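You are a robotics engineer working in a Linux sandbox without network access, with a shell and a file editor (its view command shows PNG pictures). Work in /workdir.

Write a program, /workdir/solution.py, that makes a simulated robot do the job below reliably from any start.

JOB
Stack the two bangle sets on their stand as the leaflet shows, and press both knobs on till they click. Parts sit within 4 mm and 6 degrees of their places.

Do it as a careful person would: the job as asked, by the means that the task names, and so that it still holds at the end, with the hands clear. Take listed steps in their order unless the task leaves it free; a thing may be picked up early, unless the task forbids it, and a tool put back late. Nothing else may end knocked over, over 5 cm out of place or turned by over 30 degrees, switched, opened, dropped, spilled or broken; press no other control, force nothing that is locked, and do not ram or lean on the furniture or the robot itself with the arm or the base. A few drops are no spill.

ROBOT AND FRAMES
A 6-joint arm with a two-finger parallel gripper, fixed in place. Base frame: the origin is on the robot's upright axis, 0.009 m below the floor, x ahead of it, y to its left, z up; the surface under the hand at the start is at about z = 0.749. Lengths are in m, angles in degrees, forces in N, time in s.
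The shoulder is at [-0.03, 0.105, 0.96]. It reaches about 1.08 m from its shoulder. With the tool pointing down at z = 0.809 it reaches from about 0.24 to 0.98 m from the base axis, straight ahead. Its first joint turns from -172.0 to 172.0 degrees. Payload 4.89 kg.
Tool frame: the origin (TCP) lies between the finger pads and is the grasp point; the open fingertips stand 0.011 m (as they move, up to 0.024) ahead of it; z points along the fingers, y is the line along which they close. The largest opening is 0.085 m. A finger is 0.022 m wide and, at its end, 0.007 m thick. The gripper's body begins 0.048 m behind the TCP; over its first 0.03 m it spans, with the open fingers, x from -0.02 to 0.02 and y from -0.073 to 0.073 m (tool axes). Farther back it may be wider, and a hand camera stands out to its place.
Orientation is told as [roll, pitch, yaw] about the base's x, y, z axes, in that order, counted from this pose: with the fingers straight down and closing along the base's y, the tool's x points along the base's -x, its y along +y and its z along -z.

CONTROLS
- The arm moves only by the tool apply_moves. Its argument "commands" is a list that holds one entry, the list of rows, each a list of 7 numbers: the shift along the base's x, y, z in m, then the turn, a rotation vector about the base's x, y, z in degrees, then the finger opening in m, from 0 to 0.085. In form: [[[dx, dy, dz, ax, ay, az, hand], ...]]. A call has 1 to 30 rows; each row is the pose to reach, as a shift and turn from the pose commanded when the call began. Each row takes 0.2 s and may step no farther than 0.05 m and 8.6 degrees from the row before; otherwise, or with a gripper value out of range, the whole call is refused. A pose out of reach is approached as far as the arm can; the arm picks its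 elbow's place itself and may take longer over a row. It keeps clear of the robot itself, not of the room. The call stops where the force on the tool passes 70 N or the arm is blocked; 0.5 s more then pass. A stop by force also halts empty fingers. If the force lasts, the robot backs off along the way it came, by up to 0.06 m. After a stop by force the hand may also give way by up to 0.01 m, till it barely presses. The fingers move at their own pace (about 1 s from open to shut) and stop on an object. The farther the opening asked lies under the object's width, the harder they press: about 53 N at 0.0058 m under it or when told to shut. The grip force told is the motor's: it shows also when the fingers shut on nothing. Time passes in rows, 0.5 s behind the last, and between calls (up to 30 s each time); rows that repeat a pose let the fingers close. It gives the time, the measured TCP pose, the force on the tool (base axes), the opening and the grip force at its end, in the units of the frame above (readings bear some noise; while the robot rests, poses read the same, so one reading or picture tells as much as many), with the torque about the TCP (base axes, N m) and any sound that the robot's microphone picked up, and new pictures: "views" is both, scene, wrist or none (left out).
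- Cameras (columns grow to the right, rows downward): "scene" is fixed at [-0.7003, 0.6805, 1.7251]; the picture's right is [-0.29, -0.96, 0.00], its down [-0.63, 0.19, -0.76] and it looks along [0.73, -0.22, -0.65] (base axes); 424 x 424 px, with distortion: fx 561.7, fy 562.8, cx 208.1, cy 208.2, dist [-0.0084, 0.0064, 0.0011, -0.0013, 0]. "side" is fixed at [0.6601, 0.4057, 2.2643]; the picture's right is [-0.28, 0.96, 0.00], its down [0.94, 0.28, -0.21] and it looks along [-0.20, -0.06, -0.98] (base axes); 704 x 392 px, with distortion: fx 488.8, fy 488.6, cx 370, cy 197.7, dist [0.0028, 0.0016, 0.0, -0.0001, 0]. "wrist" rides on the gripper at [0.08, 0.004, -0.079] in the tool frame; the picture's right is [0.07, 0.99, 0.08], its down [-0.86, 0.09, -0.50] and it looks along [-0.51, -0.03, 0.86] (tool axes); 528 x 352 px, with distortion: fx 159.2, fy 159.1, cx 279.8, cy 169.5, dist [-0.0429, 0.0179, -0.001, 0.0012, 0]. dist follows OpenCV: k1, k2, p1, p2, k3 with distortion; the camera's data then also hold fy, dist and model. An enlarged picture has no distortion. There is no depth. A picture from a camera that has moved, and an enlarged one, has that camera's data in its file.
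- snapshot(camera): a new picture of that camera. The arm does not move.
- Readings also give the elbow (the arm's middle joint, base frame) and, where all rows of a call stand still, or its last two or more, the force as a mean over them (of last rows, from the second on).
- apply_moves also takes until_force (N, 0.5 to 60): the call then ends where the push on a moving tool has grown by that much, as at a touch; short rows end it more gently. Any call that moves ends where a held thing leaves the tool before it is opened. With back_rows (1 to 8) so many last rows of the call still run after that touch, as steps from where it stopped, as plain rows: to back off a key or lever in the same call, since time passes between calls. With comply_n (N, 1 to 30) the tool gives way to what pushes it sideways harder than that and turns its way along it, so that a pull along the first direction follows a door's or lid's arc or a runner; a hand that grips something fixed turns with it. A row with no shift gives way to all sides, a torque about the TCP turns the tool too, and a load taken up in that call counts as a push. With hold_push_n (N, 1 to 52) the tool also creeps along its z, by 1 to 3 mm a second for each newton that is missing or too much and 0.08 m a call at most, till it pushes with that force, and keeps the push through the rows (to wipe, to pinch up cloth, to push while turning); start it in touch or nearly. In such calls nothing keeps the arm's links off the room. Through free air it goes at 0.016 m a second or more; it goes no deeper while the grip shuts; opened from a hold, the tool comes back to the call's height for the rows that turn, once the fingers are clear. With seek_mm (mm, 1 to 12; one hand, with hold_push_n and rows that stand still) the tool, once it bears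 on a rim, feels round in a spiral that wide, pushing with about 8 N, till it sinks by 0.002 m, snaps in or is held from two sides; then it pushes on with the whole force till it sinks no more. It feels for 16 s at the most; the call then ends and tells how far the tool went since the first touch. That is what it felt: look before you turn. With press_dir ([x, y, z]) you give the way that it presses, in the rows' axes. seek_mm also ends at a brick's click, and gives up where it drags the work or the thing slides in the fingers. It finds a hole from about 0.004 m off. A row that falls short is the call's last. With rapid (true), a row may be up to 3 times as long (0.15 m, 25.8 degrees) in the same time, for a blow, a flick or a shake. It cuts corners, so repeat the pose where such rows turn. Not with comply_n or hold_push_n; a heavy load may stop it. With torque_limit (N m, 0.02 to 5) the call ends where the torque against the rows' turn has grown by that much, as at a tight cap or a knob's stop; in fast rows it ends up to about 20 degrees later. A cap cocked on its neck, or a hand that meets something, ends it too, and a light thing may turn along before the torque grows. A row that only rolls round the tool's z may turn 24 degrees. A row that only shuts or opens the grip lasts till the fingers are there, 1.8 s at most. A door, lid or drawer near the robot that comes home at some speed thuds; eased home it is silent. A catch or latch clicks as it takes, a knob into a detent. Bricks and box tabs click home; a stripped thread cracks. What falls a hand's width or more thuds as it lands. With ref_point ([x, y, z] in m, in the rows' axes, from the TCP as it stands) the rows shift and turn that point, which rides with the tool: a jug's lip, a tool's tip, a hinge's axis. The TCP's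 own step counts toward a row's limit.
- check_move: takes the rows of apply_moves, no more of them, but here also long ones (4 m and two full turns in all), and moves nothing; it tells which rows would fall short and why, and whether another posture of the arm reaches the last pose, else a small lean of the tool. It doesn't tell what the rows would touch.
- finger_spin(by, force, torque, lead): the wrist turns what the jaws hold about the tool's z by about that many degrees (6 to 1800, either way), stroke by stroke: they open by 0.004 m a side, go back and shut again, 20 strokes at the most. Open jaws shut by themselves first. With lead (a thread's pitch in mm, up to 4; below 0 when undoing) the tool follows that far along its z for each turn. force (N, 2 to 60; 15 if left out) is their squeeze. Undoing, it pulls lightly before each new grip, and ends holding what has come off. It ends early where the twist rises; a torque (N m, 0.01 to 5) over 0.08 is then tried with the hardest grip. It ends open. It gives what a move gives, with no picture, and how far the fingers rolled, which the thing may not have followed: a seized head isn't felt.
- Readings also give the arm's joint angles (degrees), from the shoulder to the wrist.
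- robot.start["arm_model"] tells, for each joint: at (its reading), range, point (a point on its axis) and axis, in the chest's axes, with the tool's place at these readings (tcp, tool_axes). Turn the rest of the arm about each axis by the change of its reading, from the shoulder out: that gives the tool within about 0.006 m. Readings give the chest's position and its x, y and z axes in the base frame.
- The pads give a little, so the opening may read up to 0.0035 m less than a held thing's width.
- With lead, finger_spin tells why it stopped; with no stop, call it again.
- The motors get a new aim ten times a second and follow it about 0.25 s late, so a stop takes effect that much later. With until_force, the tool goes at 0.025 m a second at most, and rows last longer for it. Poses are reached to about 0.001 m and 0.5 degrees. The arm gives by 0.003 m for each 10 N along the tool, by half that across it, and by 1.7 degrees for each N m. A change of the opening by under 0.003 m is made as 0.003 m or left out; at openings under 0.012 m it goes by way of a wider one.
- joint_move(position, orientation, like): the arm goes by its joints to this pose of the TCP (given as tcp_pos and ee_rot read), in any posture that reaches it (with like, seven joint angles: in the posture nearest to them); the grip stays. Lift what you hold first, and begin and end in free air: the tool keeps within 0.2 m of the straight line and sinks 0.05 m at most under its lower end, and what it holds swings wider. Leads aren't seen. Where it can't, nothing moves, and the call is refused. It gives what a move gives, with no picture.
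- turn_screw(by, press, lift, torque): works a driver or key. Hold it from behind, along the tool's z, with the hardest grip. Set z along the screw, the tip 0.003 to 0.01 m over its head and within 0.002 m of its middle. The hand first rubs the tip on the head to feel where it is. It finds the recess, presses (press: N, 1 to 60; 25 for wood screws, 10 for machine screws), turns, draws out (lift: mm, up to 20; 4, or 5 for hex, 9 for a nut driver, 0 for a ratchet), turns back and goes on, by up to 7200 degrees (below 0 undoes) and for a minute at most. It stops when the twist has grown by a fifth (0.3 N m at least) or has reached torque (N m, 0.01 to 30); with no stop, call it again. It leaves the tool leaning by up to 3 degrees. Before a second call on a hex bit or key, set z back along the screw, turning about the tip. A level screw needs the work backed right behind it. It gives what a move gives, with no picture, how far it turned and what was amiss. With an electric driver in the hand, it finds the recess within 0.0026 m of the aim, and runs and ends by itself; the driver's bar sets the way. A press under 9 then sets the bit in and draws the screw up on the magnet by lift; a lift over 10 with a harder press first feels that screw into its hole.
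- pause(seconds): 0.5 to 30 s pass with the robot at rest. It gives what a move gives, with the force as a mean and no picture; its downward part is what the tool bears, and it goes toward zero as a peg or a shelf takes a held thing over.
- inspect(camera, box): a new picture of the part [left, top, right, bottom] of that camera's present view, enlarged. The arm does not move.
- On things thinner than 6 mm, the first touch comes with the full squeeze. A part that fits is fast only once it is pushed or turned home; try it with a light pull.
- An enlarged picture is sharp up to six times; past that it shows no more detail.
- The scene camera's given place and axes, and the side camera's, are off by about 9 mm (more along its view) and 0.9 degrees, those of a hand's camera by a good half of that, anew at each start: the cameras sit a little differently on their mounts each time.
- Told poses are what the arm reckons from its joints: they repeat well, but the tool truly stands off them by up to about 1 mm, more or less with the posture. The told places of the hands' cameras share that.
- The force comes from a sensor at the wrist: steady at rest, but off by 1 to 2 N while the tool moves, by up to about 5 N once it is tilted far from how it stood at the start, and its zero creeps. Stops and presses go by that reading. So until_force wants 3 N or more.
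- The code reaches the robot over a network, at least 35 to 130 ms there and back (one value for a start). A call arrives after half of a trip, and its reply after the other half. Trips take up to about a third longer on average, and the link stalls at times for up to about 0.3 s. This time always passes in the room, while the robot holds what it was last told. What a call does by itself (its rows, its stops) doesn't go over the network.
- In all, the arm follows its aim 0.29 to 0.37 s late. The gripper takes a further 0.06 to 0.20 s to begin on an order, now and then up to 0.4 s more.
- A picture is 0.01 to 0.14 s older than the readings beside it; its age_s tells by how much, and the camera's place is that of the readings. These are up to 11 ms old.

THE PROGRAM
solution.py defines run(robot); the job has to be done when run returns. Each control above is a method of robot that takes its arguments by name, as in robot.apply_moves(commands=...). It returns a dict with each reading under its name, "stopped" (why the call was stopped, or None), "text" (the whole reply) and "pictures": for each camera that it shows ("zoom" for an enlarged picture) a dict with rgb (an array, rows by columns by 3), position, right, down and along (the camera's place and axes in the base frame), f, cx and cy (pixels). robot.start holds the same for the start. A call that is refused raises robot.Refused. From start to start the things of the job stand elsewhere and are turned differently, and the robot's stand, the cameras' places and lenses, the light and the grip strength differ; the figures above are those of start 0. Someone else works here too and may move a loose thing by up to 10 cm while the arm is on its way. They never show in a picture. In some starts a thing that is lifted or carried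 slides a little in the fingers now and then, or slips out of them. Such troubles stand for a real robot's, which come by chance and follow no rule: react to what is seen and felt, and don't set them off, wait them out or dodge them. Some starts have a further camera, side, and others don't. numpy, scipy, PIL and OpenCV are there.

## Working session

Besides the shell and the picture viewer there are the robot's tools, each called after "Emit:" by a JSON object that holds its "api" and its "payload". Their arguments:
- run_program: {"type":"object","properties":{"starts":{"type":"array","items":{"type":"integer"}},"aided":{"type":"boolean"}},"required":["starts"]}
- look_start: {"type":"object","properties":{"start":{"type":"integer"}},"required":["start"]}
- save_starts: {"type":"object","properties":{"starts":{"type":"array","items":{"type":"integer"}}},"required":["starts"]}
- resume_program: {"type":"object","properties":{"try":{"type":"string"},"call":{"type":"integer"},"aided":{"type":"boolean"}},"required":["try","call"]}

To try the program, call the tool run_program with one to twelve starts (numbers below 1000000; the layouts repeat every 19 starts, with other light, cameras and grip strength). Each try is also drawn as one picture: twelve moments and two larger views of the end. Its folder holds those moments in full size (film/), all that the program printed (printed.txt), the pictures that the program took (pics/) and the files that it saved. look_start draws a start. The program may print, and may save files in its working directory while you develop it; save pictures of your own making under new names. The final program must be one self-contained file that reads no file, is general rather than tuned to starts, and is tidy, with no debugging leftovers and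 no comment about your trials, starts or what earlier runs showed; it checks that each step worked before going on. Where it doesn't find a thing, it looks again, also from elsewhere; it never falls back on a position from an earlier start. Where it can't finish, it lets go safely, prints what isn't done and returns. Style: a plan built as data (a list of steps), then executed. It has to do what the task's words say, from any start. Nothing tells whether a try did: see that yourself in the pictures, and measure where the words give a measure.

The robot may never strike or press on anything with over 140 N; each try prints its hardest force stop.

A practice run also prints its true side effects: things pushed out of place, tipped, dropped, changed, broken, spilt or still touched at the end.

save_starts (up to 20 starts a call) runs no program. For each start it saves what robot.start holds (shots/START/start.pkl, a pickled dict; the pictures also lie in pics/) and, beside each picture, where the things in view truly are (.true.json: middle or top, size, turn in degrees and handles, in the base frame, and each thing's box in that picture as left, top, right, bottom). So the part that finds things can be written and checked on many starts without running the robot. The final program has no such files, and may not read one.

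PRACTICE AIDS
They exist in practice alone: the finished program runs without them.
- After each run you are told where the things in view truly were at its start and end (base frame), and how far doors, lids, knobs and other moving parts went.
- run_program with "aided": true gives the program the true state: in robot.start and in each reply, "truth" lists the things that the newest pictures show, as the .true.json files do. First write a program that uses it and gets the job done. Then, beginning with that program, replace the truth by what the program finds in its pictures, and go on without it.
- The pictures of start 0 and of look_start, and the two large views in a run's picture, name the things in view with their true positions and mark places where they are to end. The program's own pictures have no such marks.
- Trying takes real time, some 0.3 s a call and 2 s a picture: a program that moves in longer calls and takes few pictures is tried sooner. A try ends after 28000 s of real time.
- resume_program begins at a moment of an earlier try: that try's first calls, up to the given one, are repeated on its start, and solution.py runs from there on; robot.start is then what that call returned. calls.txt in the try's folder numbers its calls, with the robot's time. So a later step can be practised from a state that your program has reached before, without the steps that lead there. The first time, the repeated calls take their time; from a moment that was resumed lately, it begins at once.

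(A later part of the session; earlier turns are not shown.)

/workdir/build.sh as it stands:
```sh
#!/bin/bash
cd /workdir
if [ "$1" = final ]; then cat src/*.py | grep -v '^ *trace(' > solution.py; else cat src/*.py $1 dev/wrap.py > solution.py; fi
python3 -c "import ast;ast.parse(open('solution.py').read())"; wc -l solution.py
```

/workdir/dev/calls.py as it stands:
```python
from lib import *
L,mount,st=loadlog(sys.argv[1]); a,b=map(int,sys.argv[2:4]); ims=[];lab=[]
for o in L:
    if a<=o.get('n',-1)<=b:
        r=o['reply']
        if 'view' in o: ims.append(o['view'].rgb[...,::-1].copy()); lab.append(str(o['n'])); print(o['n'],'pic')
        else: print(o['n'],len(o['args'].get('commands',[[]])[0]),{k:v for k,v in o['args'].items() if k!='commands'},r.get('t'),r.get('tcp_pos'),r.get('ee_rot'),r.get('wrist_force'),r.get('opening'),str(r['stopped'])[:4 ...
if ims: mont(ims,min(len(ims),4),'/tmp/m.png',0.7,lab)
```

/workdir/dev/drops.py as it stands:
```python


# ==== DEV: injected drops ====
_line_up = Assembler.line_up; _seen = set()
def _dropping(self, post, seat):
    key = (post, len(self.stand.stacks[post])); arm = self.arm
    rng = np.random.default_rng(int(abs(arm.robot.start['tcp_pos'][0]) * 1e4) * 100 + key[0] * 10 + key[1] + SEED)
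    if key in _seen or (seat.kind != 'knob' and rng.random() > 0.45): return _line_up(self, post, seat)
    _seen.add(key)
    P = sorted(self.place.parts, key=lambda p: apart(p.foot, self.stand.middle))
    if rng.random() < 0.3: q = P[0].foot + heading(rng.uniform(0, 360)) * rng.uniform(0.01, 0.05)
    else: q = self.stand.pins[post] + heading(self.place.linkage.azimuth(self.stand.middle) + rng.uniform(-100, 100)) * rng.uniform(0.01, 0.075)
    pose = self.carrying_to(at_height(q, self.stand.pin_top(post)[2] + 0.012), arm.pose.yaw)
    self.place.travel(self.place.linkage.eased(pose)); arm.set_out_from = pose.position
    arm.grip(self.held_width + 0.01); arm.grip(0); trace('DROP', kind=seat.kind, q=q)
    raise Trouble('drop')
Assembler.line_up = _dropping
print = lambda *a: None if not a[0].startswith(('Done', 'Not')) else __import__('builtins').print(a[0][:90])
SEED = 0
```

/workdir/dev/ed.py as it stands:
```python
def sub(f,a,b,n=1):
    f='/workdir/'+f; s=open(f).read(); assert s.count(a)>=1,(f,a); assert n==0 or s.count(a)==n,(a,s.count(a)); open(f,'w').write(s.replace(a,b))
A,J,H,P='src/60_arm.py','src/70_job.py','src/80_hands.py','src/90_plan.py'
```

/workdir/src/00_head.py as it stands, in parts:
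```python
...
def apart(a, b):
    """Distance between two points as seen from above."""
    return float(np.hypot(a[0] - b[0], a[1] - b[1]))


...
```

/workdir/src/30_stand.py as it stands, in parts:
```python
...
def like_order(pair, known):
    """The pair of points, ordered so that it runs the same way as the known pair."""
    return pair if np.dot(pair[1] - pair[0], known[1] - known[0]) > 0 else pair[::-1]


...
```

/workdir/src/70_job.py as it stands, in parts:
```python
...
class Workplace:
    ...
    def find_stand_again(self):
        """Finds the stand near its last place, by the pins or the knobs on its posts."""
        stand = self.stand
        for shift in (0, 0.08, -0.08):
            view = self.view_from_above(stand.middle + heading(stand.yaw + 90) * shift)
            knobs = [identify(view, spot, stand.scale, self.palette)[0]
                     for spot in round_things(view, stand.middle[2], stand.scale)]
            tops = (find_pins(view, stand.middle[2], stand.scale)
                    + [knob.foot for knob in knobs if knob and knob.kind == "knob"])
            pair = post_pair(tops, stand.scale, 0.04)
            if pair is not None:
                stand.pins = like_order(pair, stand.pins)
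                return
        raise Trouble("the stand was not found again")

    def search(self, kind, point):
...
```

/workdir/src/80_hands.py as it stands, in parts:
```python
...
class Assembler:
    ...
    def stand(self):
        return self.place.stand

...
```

View /workdir/runs/024_start75/film.png

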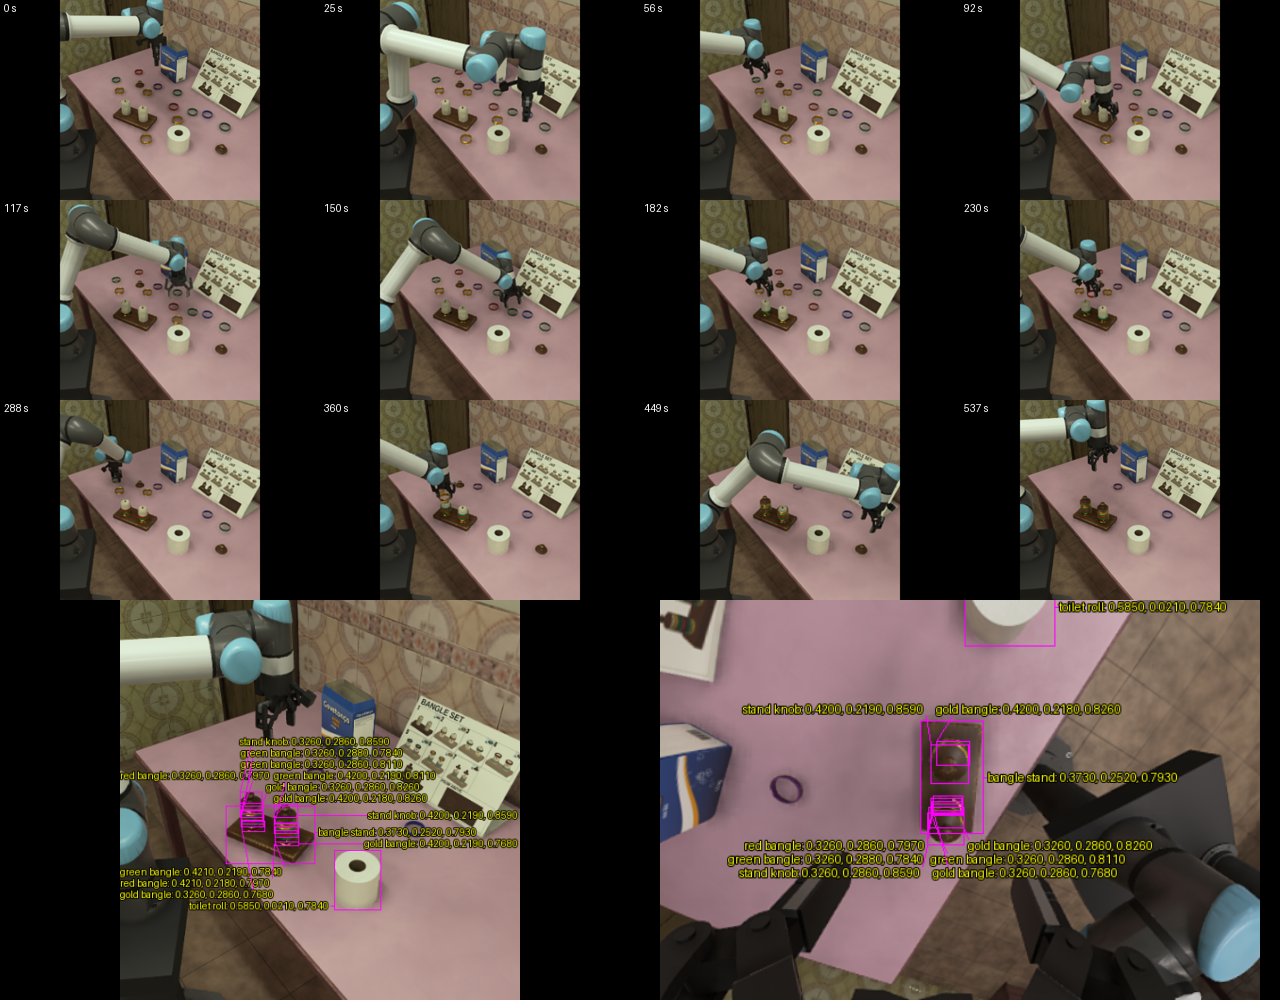

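Emit:
{"api": "run_program", "payload": {"starts": [54,66,75,70], "aided": true}}

```text
start 54: the program ran to its end; ended at 734 s after 425 calls; force stops 0; side effects: none; picture: runs/025_start54/film.png
truly, at the start (base frame, m): bangle stand middle [0.38, 0.413, 0.798], turned -147.0 degrees; gold bangle middle [0.15, 0.75, 0.749], turned 178.0 degrees; gold bangle middle [0.203, 0.451, 0.749], turned -101.0 degrees; green bangle middle [0.911, 0.242, 0.748], turned 86.0 degrees; green bangle middle [0.466, 0.172, 0.748], turned -60.0 degrees; red bangle middle [0.63, 0.481, 0.748], turned -63.0 degrees; red bangle middle [0.55, 0.529, 0.748], turned -72.0 degrees; green bangle middle [0.354, 0.592, 0.748], turned -53.0 degrees; green bangle middle [0.751, 0.1, 0.748], turned 13.0 degrees; gold bangle middle [0.158, 0.616, 0.749], turned 113.0 degrees; gold bangle middle [0.563, 0.319, 0.749], turned -74.0 degrees; stand knob middle [0.413, 0.892, 0.759], turned -111.0 degrees; stand knob middle [0.812, 0.328, 0.759], turned -107.0 degrees
truly, at the end (base frame, m): bangle stand middle [0.38, 0.413, 0.798], turned -147.0 degrees; gold bangle middle [0.428, 0.444, 0.831], turned -179.0 degrees; gold bangle middle [0.332, 0.382, 0.774], turned -103.0 degrees; green bangle middle [0.428, 0.443, 0.816], turned 87.0 degrees; green bangle middle [0.428, 0.443, 0.789], turned -64.0 degrees; red bangle middle [0.428, 0.443, 0.803], turned -64.0 degrees; red bangle middle [0.332, 0.382, 0.803], turned -75.0 degrees; green bangle middle [0.332, 0.381, 0.789], turned -57.0 degrees; green bangle middle [0.332, 0.383, 0.816], turned 11.0 degrees; gold bangle middle [0.428, 0.444, 0.774], turned 112.0 degrees; gold bangle middle [0.332, 0.382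, 0.831], turned 108.0 degrees; stand knob middle [0.428, 0.444, 0.863], turned 79.0 degrees; stand knob middle [0.332, 0.382, 0.863], turned -102.0 degrees
Done: gold, green, red, green, gold and both knobs.

start 66: the program ran to its end; ended at 858 s after 485 calls; force stops 0; side effects: none; picture: runs/025_start66/film.png
truly, at the start (base frame, m): bangle stand middle [0.287, 0.577, 0.798], turned -36.0 degrees; gold bangle middle [0.481, 0.608, 0.75], turned -151.0 degrees; gold bangle middle [0.294, 0.727, 0.75], turned -55.0 degrees; green bangle middle [0.035, 0.803, 0.749], turned -131.0 degrees; green bangle middle [0.577, 0.382, 0.749], turned -58.0 degrees; red bangle middle [0.727, 0.363, 0.749], turned 48.0 degrees; red bangle middle [0.309, 0.426, 0.749], turned -98.0 degrees; green bangle middle [0.54, 0.473, 0.749], turned -116.0 degrees; green bangle middle [0.181, 0.428, 0.749], turned -65.0 degrees; gold bangle middle [0.012, 0.611, 0.75], turned 87.0 degrees; gold bangle middle [0.132, 0.966, 0.75], turned -38.0 degrees; stand knob middle [-0.08, 0.687, 0.76], turned -42.0 degrees; stand knob middle [0.38, 0.66, 0.76], turned 164.0 degrees; spray bottle middle [0.468, 0.243, 0.877], turned -43.0 degrees; face wash tube middle [0.598, 0.144, 0.836], turned -115.0 degrees; blue bangle middle [0.558, 0.56, 0.749], turned -170.0 degrees
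truly, at the end (base frame, m): bangle stand middle [0.286, 0.577, 0.798], turned -36.0 degrees; gold bangle middle [0.241, 0.61, 0.775], turned -156.0 degrees; gold bangle middle [0.332, 0.543, 0.775], turned -58.0 degrees; green bangle middle [0.331, 0.544, 0.815], turned -133.0 degrees; green bangle middle [0.241, 0.61, 0.815], turned 80.0 degrees; red bangle middle [0.241, 0.61, 0.802], turned 51.0 degrees; red bangle middle [0.331, 0.544, 0.802], turned -102.0 degrees; green bangle middle [0.242, 0.61, 0.789], turned 85.0 degrees; green bangle middle [0.331, 0.543, 0.789], turned -73.0 degrees; gold bangle middle [0.331, 0.544, 0.83], turned 96.0 degrees; gold bangle middle [0.242, 0.61, 0.83], turned -44.0 degrees; stand knob middle [0.241, 0.61, 0.862], turned -44.0 degrees; stand knob middle [0.331, 0.544, 0.862], turned 149.0 degrees; purple bangle middle [0.191, 0.853, 0.749], turned 140.0 degrees; leaflet middle [0.521, 0.808, 0.868], turned -35.0 degrees
Done: gold, green, red, green, gold and both knobs.

start 75: the program ran to its end; ended at 475 s after 293 calls; force stops 0; side effects: none; picture: runs/025_start75/film.png
truly, at the start (base frame, m): bangle stand middle [0.373, 0.252, 0.793], turned 145.0 degrees; gold bangle middle [0.278, 0.531, 0.743], turned -85.0 degrees; gold bangle middle [0.46, 0.493, 0.743], turned 44.0 degrees; green bangle middle [0.656, 0.473, 0.742], turned 129.0 degrees; green bangle middle [0.866, 0.127, 0.742], turned -25.0 degrees; red bangle middle [0.414, 0.758, 0.742], turned -89.0 degrees; red bangle middle [0.61, 0.331, 0.742], turned 25.0 degrees; green bangle middle [0.251, 0.67, 0.742], turned -139.0 degrees; green bangle middle [0.714, 0.27, 0.742], turned 40.0 degrees; gold bangle middle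 [0.426, 0.08, 0.743], turned -73.0 degrees; gold bangle middle [0.613, 0.209, 0.743], turned -107.0 degrees; stand knob middle [0.415, 0.59, 0.753], turned 102.0 degrees; stand knob middle [0.799, -0.027, 0.753], turned 57.0 degrees; purple bangle middle [0.534, 0.555, 0.742], turned 104.0 degrees; toilet roll middle [0.585, 0.021, 0.784], turned 151.0 degrees
truly, at the end (base frame, m): bangle stand middle [0.373, 0.252, 0.793], turned 145.0 degrees; gold bangle middle [0.278, 0.531, 0.743], turned -85.0 degrees; gold bangle middle [0.46, 0.493, 0.743], turned 44.0 degrees; green bangle middle [0.42, 0.219, 0.784], turned 8.0 degrees; green bangle middle [0.866, 0.127, 0.742], turned -25.0 degrees; red bangle middle [0.419, 0.219, 0.797], turned -93.0 degrees; red bangle middle [0.326, 0.285, 0.797], turned 28.0 degrees; green bangle middle [0.328, 0.302, 0.83], turned -147.0 degrees; green bangle middle [0.326, 0.286, 0.784], turned 36.0 degrees; gold bangle middle [0.326, 0.287, 0.768], turned -72.0 degrees; gold bangle middle [0.419, 0.219, 0.768], turned -120.0 degrees; stand knob middle [0.415, 0.59, 0.753], turned 102.0 degrees; stand knob middle [0.799, -0.027, 0.753], turned 57.0 degrees; toilet roll middle [0.585, 0.021, 0.784], turned 151.0 degrees
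Not done: put a green bangle on post 1 as layer 4; put a green bangle on post 2 as layer 4

start 70: the program ran to its end; ended at 830 s after 485 calls; force stops 0; side effects: none; picture: runs/025_start70/film.png
truly, at the start (base frame, m): bangle stand middle [0.737, 0.297, 0.788], turned -71.0 degrees; gold bangle middle [0.71, 0.062, 0.743], turned -44.0 degrees; gold bangle middle [0.948, 0.296, 0.743], turned -38.0 degrees; green bangle middle [0.766, 0.466, 0.742], turned 149.0 degrees; green bangle middle [0.944, 0.022, 0.742], turned -114.0 degrees; red bangle middle [0.542, 0.507, 0.742], turned 0.0 degrees; red bangle middle [0.849, 0.138, 0.742], turned 116.0 degrees; green bangle middle [1.073, 0.069, 0.742], turned 144.0 degrees; green bangle middle [0.835, 0.371, 0.742], turned -96.0 degrees; gold bangle middle [0.358, 0.483, 0.743], turned 6.0 degrees; gold bangle middle [0.669, 0.519, 0.743], turned 133.0 degrees; stand knob middle [0.686, 0.656, 0.752], turned 114.0 degrees; stand knob middle [0.641, 0.158, 0.752], turned 136.0 degrees
truly, at the end (base frame, m): bangle stand middle [0.737, 0.297, 0.788], turned -71.0 degrees; gold bangle middle [0.752, 0.248, 0.819], turned -48.0 degrees; gold bangle middle [0.753, 0.247, 0.766], turned -40.0 degrees; green bangle middle [0.719, 0.347, 0.78], turned 152.0 degrees; green bangle middle [0.754, 0.247, 0.805], turned -118.0 degrees; red bangle middle [0.72, 0.347, 0.793], turned -2.0 degrees; red bangle middle [0.753, 0.247, 0.793], turned 35.0 degrees; green bangle middle [0.72, 0.347, 0.805], turned 133.0 degrees; green bangle middle [0.753, 0.246, 0.78], turned -105.0 degrees; gold bangle middle [0.721, 0.347, 0.819], turned -110.0 degrees; gold bangle middle [0.72, 0.347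, 0.766], turned 139.0 degrees; stand knob middle [0.72, 0.347, 0.849], turned 113.0 degrees; stand knob middle [0.753, 0.247, 0.849], turned 140.0 degrees
Done: gold, green, red, green, gold and both knobs.
```

```bash
cd /workdir && tail -42 runs/025_start75/trace.txt | cut -c1-200; python3 dev/calls.py 025_start75 282 293 | cut -c1-130
```

```text
[129] DROP kind=green q=[0.4609 0.201  0.8398]
[129] TROUBLE step=put a green bangle on post 2 as layer 2 why=drop
[134] choose cost=0.0228 lean=0.0
[136] sits tint=[ 0.1508 -0.444 ]
[142] fallen kind=green score=0.9955992 most=0.9422 foot=[0.5319 0.1693 0.    ] tilt=0.8363
[142] choose cost=5.3708 lean=12
[151] choose cost=4.2183 lean=12.1
[153] pin d=[[-0.      0.0005  0.    ]]
[153] hold hold=[ -0.0046   0.       0.0238 -12.1   ] dx=-0.0005 y=-0.0002 size=1.0004 matched=0.9808
[158] down short=0.0003
[161] sits tint=[-0.4752 -0.216 ]
[161] choose cost=1.2355 lean=0
[170] choose cost=3.0395 lean=0.3
[172] pin d=[[0.     0.0006 0.    ]]
[172] hold hold=[-0.      0.      0.0226 -0.3   ] dx=0.0001 y=-0.0005 size=1.0005 matched=0.9902
[177] down short=0.0001
[180] sits tint=[ 0.9685 -0.1351]
[180] choose cost=0.0076 lean=0
[190] DROP kind=red q=[0.3796 0.2673 0.8398]
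[190] TROUBLE step=put a red bangle on post 2 as layer 3 why=drop
[195] choose cost=0.0216 lean=0.0
[197] sits tint=[-0.4994 -0.168 ]
[203] fallen kind=red score=0.99528295 most=0.9748 foot=[ 0.4346  0.3222 -0.0004] tilt=0.4945
[203] choose cost=1.5558 lean=0
[213] choose cost=3.0228 lean=0.1
[215] pin d=[[-0.0003  0.0004  0.    ]]
[215] hold hold=[ 0.0002  0.      0.0221 -0.1   ] dx=-0.0028 y=-0.0007 size=1.0243 matched=0.7526
[215] slid found=[ 0.0008 -0.0003  0.0172  0.2696] matched=0.9902
[220] down short=0.0008
[223] sits tint=[ 0.6682 -0.0745]
[223] choose cost=0.1672 lean=0
[235] DROP kind=green q=[0.3247 0.3094 0.8398]
[235] TROUBLE step=put a green bangle on post 1 as layer 4 why=drop
[244] TROUBLE step=put a green bangle on post 1 as layer 4 why=the stand was not found again
[250] TROUBLE step=put a green bangle on post 1 as layer 4 why=the stand was not found again
[256] TROUBLE step=put a green bangle on post 1 as layer 4 why=the stand was not found again
[262] TROUBLE step=put a green bangle on post 1 as layer 4 why=the stand was not found again
[268] TROUBLE step=put a green bangle on post 1 as layer 4 why=the stand was not found again
[274] TROUBLE step=put a green bangle on post 1 as layer 4 why=the stand was not found again
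[280] TROUBLE step=put a green bangle on post 1 as layer 4 why=the stand was not found again
[286] TROUBLE step=put a green bangle on post 1 as layer 4 why=the stand was not found again
[292] TROUBLE step=put a green bangle on post 1 as layer 4 why=the stand was not found again
282 pic
283 7 {} 463.1 [0.428, 0.321, 1.1074] [-0.1, -0.1, 41.6] [-0.7, 0.1, 0.2] 0.0853 None 
284 pic
285 8 {} 465.7 [0.3371, 0.1894, 1.1069] [-0.1, 0.2, 35.0] [0.0, 0.7, -0.5] 0.0853 None 
286 pic
287 7 {} 468.3 [0.3823, 0.2559, 1.1077] [0.0, -0.4, 38.9] [-0.2, 0.3, 0.4] 0.0853 None 
288 pic
289 7 {} 470.7 [0.4294, 0.3203, 1.1084] [0.0, 0.3, 41.4] [-0.3, 0.6, -0.2] 0.0853 None 
290 pic
291 8 {} 473.4 [0.3364, 0.1894, 1.1075] [0.1, 0.1, 35.1] [0.1, 0.6, -0.4] 0.0853 None 
292 pic
293 3 {} 474.9 [0.3363, 0.1893, 1.1096] [0.1, 0.0, 35.1] [-0.1, 0.3, -0.2] 0.0853 None 
```

View /tmp/m.png

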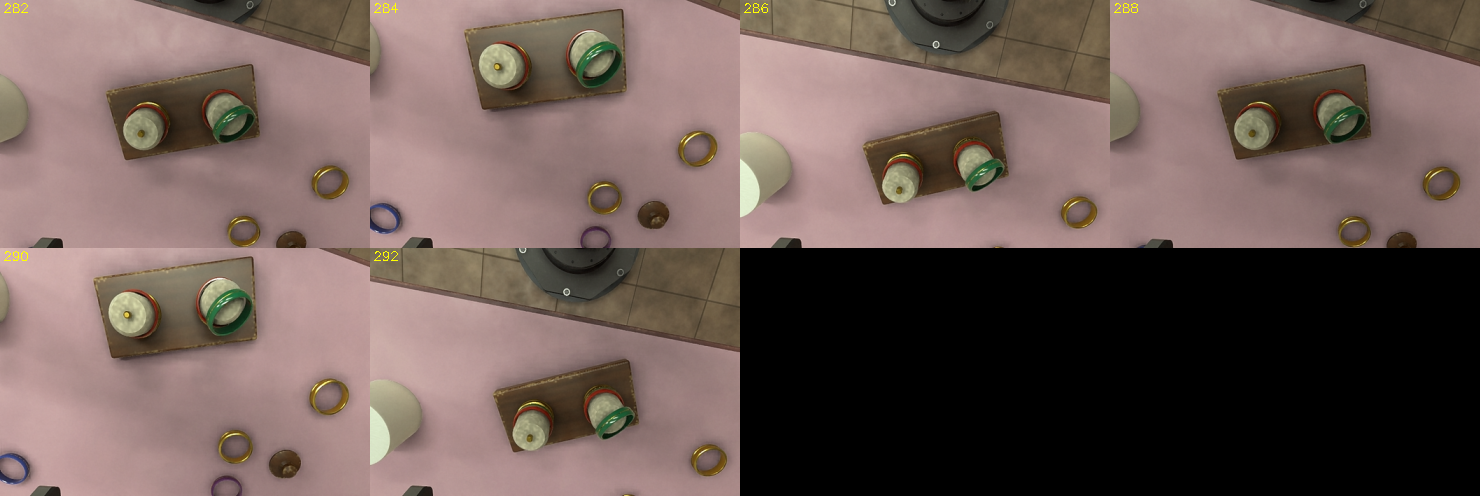

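```bash
cd /workdir/dev && python3 - <<'E'
from ed import *
sub(J,'''                stand.pins = like_order(pair, stand.pins)
                return
''','''                stand.pins = like_order(pair, stand.pins)
            if any(apart(top, pin) < 0.003 for top, pin in product(tops, stand.pins)):
                return          # one post in its place will do: a fallen part may cover the other
''')
E
cd .. && ./build.sh dev/drops.py
```

```text
1644 solution.py
```

Emit:
{"api": "run_program", "payload": {"starts": [75,57,63,67], "aided": true}}

```text
start 75: the program ran to its end; ended at 646 s after 390 calls; force stops 2, the hardest at 101 N; side effects: bangle is still touched; picture: runs/026_start75/film.png
truly, at the start (base frame, m): bangle stand middle [0.373, 0.252, 0.793], turned 145.0 degrees; gold bangle middle [0.278, 0.531, 0.743], turned -85.0 degrees; gold bangle middle [0.46, 0.493, 0.743], turned 44.0 degrees; green bangle middle [0.656, 0.473, 0.742], turned 129.0 degrees; green bangle middle [0.866, 0.127, 0.742], turned -25.0 degrees; red bangle middle [0.414, 0.758, 0.742], turned -89.0 degrees; red bangle middle [0.61, 0.331, 0.742], turned 25.0 degrees; green bangle middle [0.251, 0.67, 0.742], turned -139.0 degrees; green bangle middle [0.714, 0.27, 0.742], turned 40.0 degrees; gold bangle middle [0.426, 0.08, 0.743], turned -73.0 degrees; gold bangle middle [0.613, 0.209, 0.743], turned -107.0 degrees; stand knob middle [0.415, 0.59, 0.753], turned 102.0 degrees; stand knob middle [0.799, -0.027, 0.753], turned 57.0 degrees; purple bangle middle [0.534, 0.555, 0.742], turned 104.0 degrees; toilet roll middle [0.585, 0.021, 0.784], turned 151.0 degrees
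truly, at the end (base frame, m): bangle stand middle [0.469, 0.378, 0.793], turned 24.0 degrees; gold bangle middle [0.278, 0.531, 0.743], turned -85.0 degrees; gold bangle middle [0.469, 0.361, 0.832], turned -93.0 degrees; green bangle middle [0.415, 0.354, 0.784], turned -156.0 degrees; green bangle middle [0.417, 0.355, 0.811], turned -137.0 degrees; red bangle middle [0.415, 0.354, 0.797], turned 174.0 degrees; red bangle middle [0.523, 0.401, 0.797], turned -92.0 degrees; green bangle middle [0.523, 0.402, 0.811], turned -43.0 degrees; green bangle middle [0.523, 0.401, 0.784], turned -85.0 degrees; gold bangle middle [0.523, 0.401, 0.768], turned 161.0 degrees; gold bangle middle [0.415, 0.354, 0.768], turned 83.0 degrees; stand knob middle [0.415, 0.59, 0.753], turned 102.0 degrees; stand knob middle [0.799, -0.027, 0.753], turned 57.0 degrees; purple bangle middle [0.534, 0.555, 0.742], turned 104.0 degrees; blue bangle middle [0.796, 0.24, 0.742], turned 154.0 degrees; toilet roll middle [0.585, 0.021, 0.784], turned 151.0 degrees
Not done: put a gold bangle on post 1 as layer 5; put a gold bangle on post 2 as layer 5;

start 57: the program ran to its end; ended at 194 s after 128 calls; force stops 0; side effects: none; picture: runs/026_start57/film.png
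truly, at the start (base frame, m): bangle stand middle [0.246, 0.369, 0.801], turned 37.0 degrees; gold bangle middle [0.542, 0.351, 0.756], turned 38.0 degrees; gold bangle middle [0.483, 0.437, 0.756], turned -144.0 degrees; green bangle middle [0.345, 0.286, 0.755], turned 171.0 degrees; green bangle middle [0.101, 0.474, 0.755], turned -167.0 degrees; red bangle middle [0.616, 0.121, 0.755], turned -89.0 degrees; red bangle middle [0.1, 0.639, 0.755], turned -9.0 degrees; green bangle middle [0.281, 0.533, 0.755], turned 161.0 degrees; green bangle middle [0.588, -0.064, 0.755], turned 167.0 degrees; gold bangle middle [0.322, 0.101, 0.756], turned 44.0 degrees; gold bangle middle [0.511, 0.156, 0.756], turned 169.0 degrees; stand knob middle [0.423, 0.352, 0.765], turned -146.0 degrees; stand knob middle [0.828, 0.129, 0.765], turned -180.0 degrees; leaflet middle [0.673, 0.591, 0.878], turned -55.0 degrees; blue bangle middle [0.688, 0.237, 0.755], turned 116.0 degrees; purple bangle middle [0.338, 0.661, 0.755], turned 142.0 degrees
truly, at the end (base frame, m): bangle stand middle [0.246, 0.369, 0.801], turned 37.0 degrees; gold bangle middle [0.542, 0.351, 0.756], turned 38.0 degrees; gold bangle middle [0.205, 0.338, 0.779], turned -139.0 degrees; green bangle middle [0.16, 0.453, 0.755], turned -99.0 degrees; green bangle middle [0.101, 0.474, 0.755], turned -167.0 degrees; red bangle middle [0.616, 0.121, 0.755], turned -89.0 degrees; red bangle middle [0.1, 0.639, 0.755], turned -9.0 degrees; green bangle middle [0.281, 0.533, 0.755], turned 161.0 degrees; green bangle middle [0.588, -0.064, 0.755], turned 167.0 degrees; gold bangle middle [0.288, 0.4, 0.779], turned 41.0 degrees; gold bangle middle [0.511, 0.156, 0.756], turned 169.0 degrees; stand knob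 middle [0.423, 0.352, 0.765], turned -146.0 degrees; stand knob middle [0.828, 0.129, 0.765], turned -180.0 degrees; purple bangle middle [0.338, 0.661, 0.755], turned 142.0 degrees
Not done: put a green bangle on post 1 as layer 2; put a green bangle on post 2 as layer 2

start 63: the program ran to its end; ended at 1010 s after 576 calls; force stops 0; side effects: none; picture: runs/026_start63/film.png
truly, at the start (base frame, m): bangle stand middle [0.57, 0.351, 0.795], turned -60.0 degrees; gold bangle middle [0.387, 0.496, 0.747], turned 126.0 degrees; gold bangle middle [0.722, 0.046, 0.747], turned -14.0 degrees; green bangle middle [0.641, 0.464, 0.746], turned 119.0 degrees; green bangle middle [0.33, 0.701, 0.746], turned -139.0 degrees; red bangle middle [0.733, 0.292, 0.746], turned -55.0 degrees; red bangle middle [0.488, 0.256, 0.746], turned 93.0 degrees; green bangle middle [0.612, 0.733, 0.746], turned 72.0 degrees; green bangle middle [0.787, 0.124, 0.746], turned -168.0 degrees; gold bangle middle [0.495, 0.573, 0.747], turned 15.0 degrees; gold bangle middle [0.312, 0.585, 0.747], turned -83.0 degrees; stand knob middle [0.224, 0.457, 0.757], turned -9.0 degrees; stand knob middle [0.657, 0.138, 0.757], turned 157.0 degrees
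truly, at the end (base frame, m): bangle stand middle [0.57, 0.352, 0.795], turned -60.0 degrees; gold bangle middle [0.541, 0.399, 0.772], turned 132.0 degrees; gold bangle middle [0.541, 0.4, 0.828], turned -19.0 degrees; green bangle middle [0.542, 0.401, 0.786], turned 93.0 degrees; green bangle middle [0.597, 0.304, 0.813], turned -127.0 degrees; red bangle middle [0.596, 0.303, 0.8], turned -149.0 degrees; red bangle middle [0.54, 0.401, 0.8], turned 105.0 degrees; green bangle middle [0.542, 0.4, 0.813], turned -28.0 degrees; green bangle middle [0.598, 0.302, 0.786], turned -52.0 degrees; gold bangle middle [0.599, 0.302, 0.772], turned 6.0 degrees; gold bangle middle [0.598, 0.302, 0.828], turned -128.0 degrees; stand knob middle [0.598, 0.303, 0.859], turned 9.0 degrees; stand knob middle [0.542, 0.401, 0.859], turned -147.0 degrees; spray bottle middle [0.508, 0.041, 0.874], turned 173.0 degrees; blue bangle middle [0.844, 0.267, 0.746], turned -180.0 degrees; leaflet middle [0.853, 0.531, 0.862], turned -54.0 degrees
Done: gold, green, red, green, gold and both knobs.

start 67: the program ran to its end; ended at 977 s after 555 calls; force stops 0; side effects: none; picture: runs/026_start67/film.png
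truly, at the start (base frame, m): bangle stand middle [0.596, 0.484, 0.788], turned -150.0 degrees; gold bangle middle [0.662, 0.143, 0.745], turned -24.0 degrees; gold bangle middle [0.257, 0.627, 0.745], turned -20.0 degrees; green bangle middle [0.293, 0.339, 0.743], turned -2.0 degrees; green bangle middle [0.819, 0.099, 0.743], turned 107.0 degrees; red bangle middle [0.363, 0.397, 0.743], turned 119.0 degrees; red bangle middle [0.378, 0.622, 0.743], turned 83.0 degrees; green bangle middle [0.621, 0.321, 0.743], turned 173.0 degrees; green bangle middle [0.511, 0.548, 0.743], turned -2.0 degrees; gold bangle middle [0.58, 0.247, 0.745], turned 90.0 degrees; gold bangle middle [0.917, 0.255, 0.745], turned -13.0 degrees; stand knob middle [0.196, 0.391, 0.754], turned 154.0 degrees; stand knob middle [0.616, 0.071, 0.754], turned 36.0 degrees; toothpaste tube middle [0.458, 0.1, 0.82], turned -161.0 degrees; purple bangle middle [0.524, 0.722, 0.743], turned -175.0 degrees
truly, at the end (base frame, m): bangle stand middle [0.596, 0.484, 0.788], turned -150.0 degrees; gold bangle middle [0.641, 0.51, 0.767], turned 27.0 degrees; gold bangle middle [0.552, 0.458, 0.818], turned -19.0 degrees; green bangle middle [0.551, 0.458, 0.804], turned 141.0 degrees; green bangle middle [0.64, 0.51, 0.804], turned 111.0 degrees; red bangle middle [0.551, 0.459, 0.792], turned -68.0 degrees; red bangle middle [0.64, 0.511, 0.792], turned 83.0 degrees; green bangle middle [0.64, 0.51, 0.78], turned 177.0 degrees; green bangle middle [0.552, 0.458, 0.78], turned 144.0 degrees; gold bangle middle [0.551, 0.458, 0.767], turned 60.0 degrees; gold bangle middle [0.64, 0.51, 0.818], turned -26.0 degrees; stand knob middle [0.552, 0.458, 0.846], turned 140.0 degrees; stand knob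 middle [0.64, 0.51, 0.846], turned 36.0 degrees; leaflet middle [0.799, 0.656, 0.872], turned -52.0 degrees; blue bangle middle [0.8, 0.325, 0.743], turned 159.0 degrees; purple bangle middle [0.523, 0.726, 0.743], turned -171.0 degrees
Done: gold, green, red, green, gold and both knobs.
```

```bash
cd /workdir && awk -F'[][]' '$2>=235' runs/026_start75/trace.txt | cut -c1-210 | uniq -f1 | head -60; echo; tail -32 runs/026_start57/trace.txt | cut -c1-200 | head -22
```

```text
[246] DROP kind=green q=[0.3248 0.3096 0.8397]
[246] TROUBLE step=put a green bangle on post 1 as layer 4 why=drop
[251] choose cost=0.0101 lean=0.0
[253] sits tint=[ 0.385  -0.0526]
[259] fallen kind=green score=0.8925425 most=0.9846 foot=[0.3261 0.2964 0.0908] tilt=48.9995
[259] choose cost=0.4324 lean=0
[261] again d=[ 0. -0.] matched=1.0
[263] again d=[0.0001 0.0001] matched=1.0
[272] TROUBLE step=put a green bangle on post 1 as layer 4 why=the part had to be set level first
[278] fallen kind=green score=0.97504574 most=0.9369 foot=[0.2417 0.3855 0.0005] tilt=1.254
[278] choose cost=0.2031 lean=0
[287] choose cost=0.0032 lean=-0.0
[289] pin d=[[-0.0003  0.0003  0.    ]]
[289] hold hold=[0.0006 0.     0.0217 0.    ] dx=-0.0008 y=-0.0002 size=0.9981 matched=0.9902
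[294] down short=-0.0001
[297] sits tint=[-0.4717 -0.2062]
[297] choose cost=17.2052 lean=42
[307] choose cost=7.2665 lean=42.3
[309] pin d=[[ 0.0002 -0.0001  0.    ]]
[309] hold hold=[ -0.011    0.       0.0232 -42.3   ] dx=0.0005 y=-0.0003 size=0.9988 matched=0.9697
[314] down short=-0.0
[316] choose cost=0.001 lean=0.0
[318] sits tint=[-0.254  -0.1478]
[318] choose cost=0.0228 lean=0
[330] DROP kind=gold q=[0.3366 0.2778 0.8397]
[330] TROUBLE step=put a gold bangle on post 1 as layer 5 why=drop
[335] choose cost=0.011 lean=0.0
[337] sits tint=[-0.0071 -0.0058]
[343] fallen kind=gold score=0.70967114 most=0.9383 foot=[0.3518 0.2648 0.0558] tilt=90.098
[343] choose cost=6.8612 lean=0
[345] again d=[-0.0002  0.0002] matched=0.939
[347] again d=[0.     0.0005] matched=0.9462
[353] !! t=620.3 stopped in row 25: the force on the tool passed its limit at 72 N (the readings are from after the stop); the commanded pose is now the measured one heard=None op=0.0608 p=[0.4612, 0.3597, 0.82
[353] TROUBLE step=put a gold bangle on post 1 as layer 5 why=stopped in row 25: the force on the tool passed its limit at 72 N (the readings are from after the stop); the commanded pose is now the measured one
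[356] !! t=625.9 stopped in row 9: the force on the tool passed its limit at 101 N (the readings are from after the stop); the commanded pose is now the measured one heard=None op=0.0608 p=[0.4796, 0.3599, 0.83
[356] TROUBLE step=put a gold bangle on post 1 as layer 5 why=stopped in row 9: the force on the tool passed its limit at 101 N (the readings are from after the stop); the commanded pose is now the measured one
[357] TROUBLE step=put a gold bangle on post 1 as layer 5 why=row 1 steps farther than a row can; nothing moved
[364] TROUBLE step=lift the hand why=row 1 steps farther than a row can; nothing moved

[67] hold hold=[0.0003 0.     0.0235 0.    ] dx=0.001 y=0.0 size=0.9964 matched=0.949
[67] slid found=[0.001  0.     0.0238 0.0351] matched=0.9897
[72] down short=0.0001
[75] sits tint=[ 0.25   -0.6216]
[75] choose cost=4.2155 lean=12
[84] choose cost=4.3655 lean=12.4
[86] pin d=[[-0.0004  0.0002  0.    ]]
[86] hold hold=[ -0.0049   0.       0.0241 -12.4   ] dx=0.0003 y=0.0003 size=1.0061 matched=0.9898
[91] down short=-0.0002
[94] sits tint=[ 0.1583 -0.5649]
[94] choose cost=0.0107 lean=0
[105] !! t=165.9 None heard=thud op=0.0667 p=[0.195, 0.408, 0.8875] []
[106] DROP kind=green q=[0.1952 0.4083 0.843 ]
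[106] TROUBLE step=put a green bangle on post 1 as layer 2 why=drop
[111] choose cost=inf lean=None
[111] TROUBLE step=put a green bangle on post 1 as layer 2 why=no pose with room for the arm
[113] choose cost=inf lean=None
[113] TROUBLE step=put a green bangle on post 1 as layer 2 why=no pose with room for the arm
[115] choose cost=inf lean=None
[115] TROUBLE step=put a green bangle on post 1 as layer 2 why=no pose with room for the arm
[117] choose cost=inf lean=None
[117] TROUBLE step=put a green bangle on post 1 as layer 2 why=no pose with room for the arm
```

```bash
cd /workdir && python3 dev/calls.py 026_start75 339 358 | cut -c1-150
```

```text
339 pic
340 16 {} 596.0 [0.3309, 0.2501, 1.0013] [0.4, -8.2, 70.1] [0.5, 0.8, 0.4] 0.0853 None 
341 pic
342 15 {} 599.8 [0.3638, 0.2717, 1.0015] [-0.2, -8.1, 160.2] [-0.9, 0.6, 0.4] 0.0853 None 
343 pic
344 7 {} 604.3 [0.3598, 0.2621, 0.9144] [0.1, 0.3, 160.7] [-0.5, 0.5, 0.8] 0.0853 None 
345 pic
346 4 {} 605.9 [0.3601, 0.2621, 0.8536] [0.0, -0.2, 160.7] [-0.3, 0.1, 0.4] 0.0805 None 
347 pic
348 3 {} 607.3 [0.36, 0.2622, 0.8442] [0.0, -0.2, 160.7] [-0.7, 0.3, 0.5] 0.0805 None 
349 3 {} 608.6 [0.3605, 0.2632, 0.8431] [-0.1, 0.3, 160.7] [-0.5, 0.4, 1.2] 0.0805 None 
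350 3 {} 609.9 [0.3603, 0.2621, 0.8444] [0.0, -0.2, 160.7] [0.0, 0.5, 0.4] 0.0805 None 
351 11 {'until_force': 5} 612.8 [0.3593, 0.2623, 0.8035] [-0.1, 0.3, 161.2] [0.1, 0.7, 0.5] 0.0805 None 
352 2 {} 614.7 [0.3593, 0.2624, 0.8038] [-0.1, 0.3, 161.2] [0.3, 0.4, 0.7] 0.0613 None 
353 27 {} 620.3 [0.4612, 0.3597, 0.8295] [5.6, 57.1, 9.7] [-3.0, 3.8, -0.4] 0.0608 stopped in row 25: the force on the tool 
354 2 {} 621.6 [0.4608, 0.3601, 0.8295] [5.7, 57.1, 10.1] [-2.9, 4.6, -1.3] 0.0608 None 
355 5 {} 623.3 [0.4605, 0.3599, 0.9144] [-0.4, 57.0, 9.7] [-2.6, 4.5, -1.1] 0.0608 None 
356 9 {} 625.9 [0.4796, 0.3599, 0.8382] [11.2, 62.8, 7.2] [-4.1, 1.7, 4.2] 0.0608 stopped in row 9: the force on the tool  
357 2 {} 627.0 [0.4795, 0.3601, 0.8395] [10.2, 63.0, 6.4] [-1.9, 4.4, -0.8] 0.0608 None 
358 2 {} 628.2 [0.4795, 0.3601, 0.8395] [10.2, 63.0, 6.4] [-1.9, 4.1, -0.8] 0.0608 None 
```

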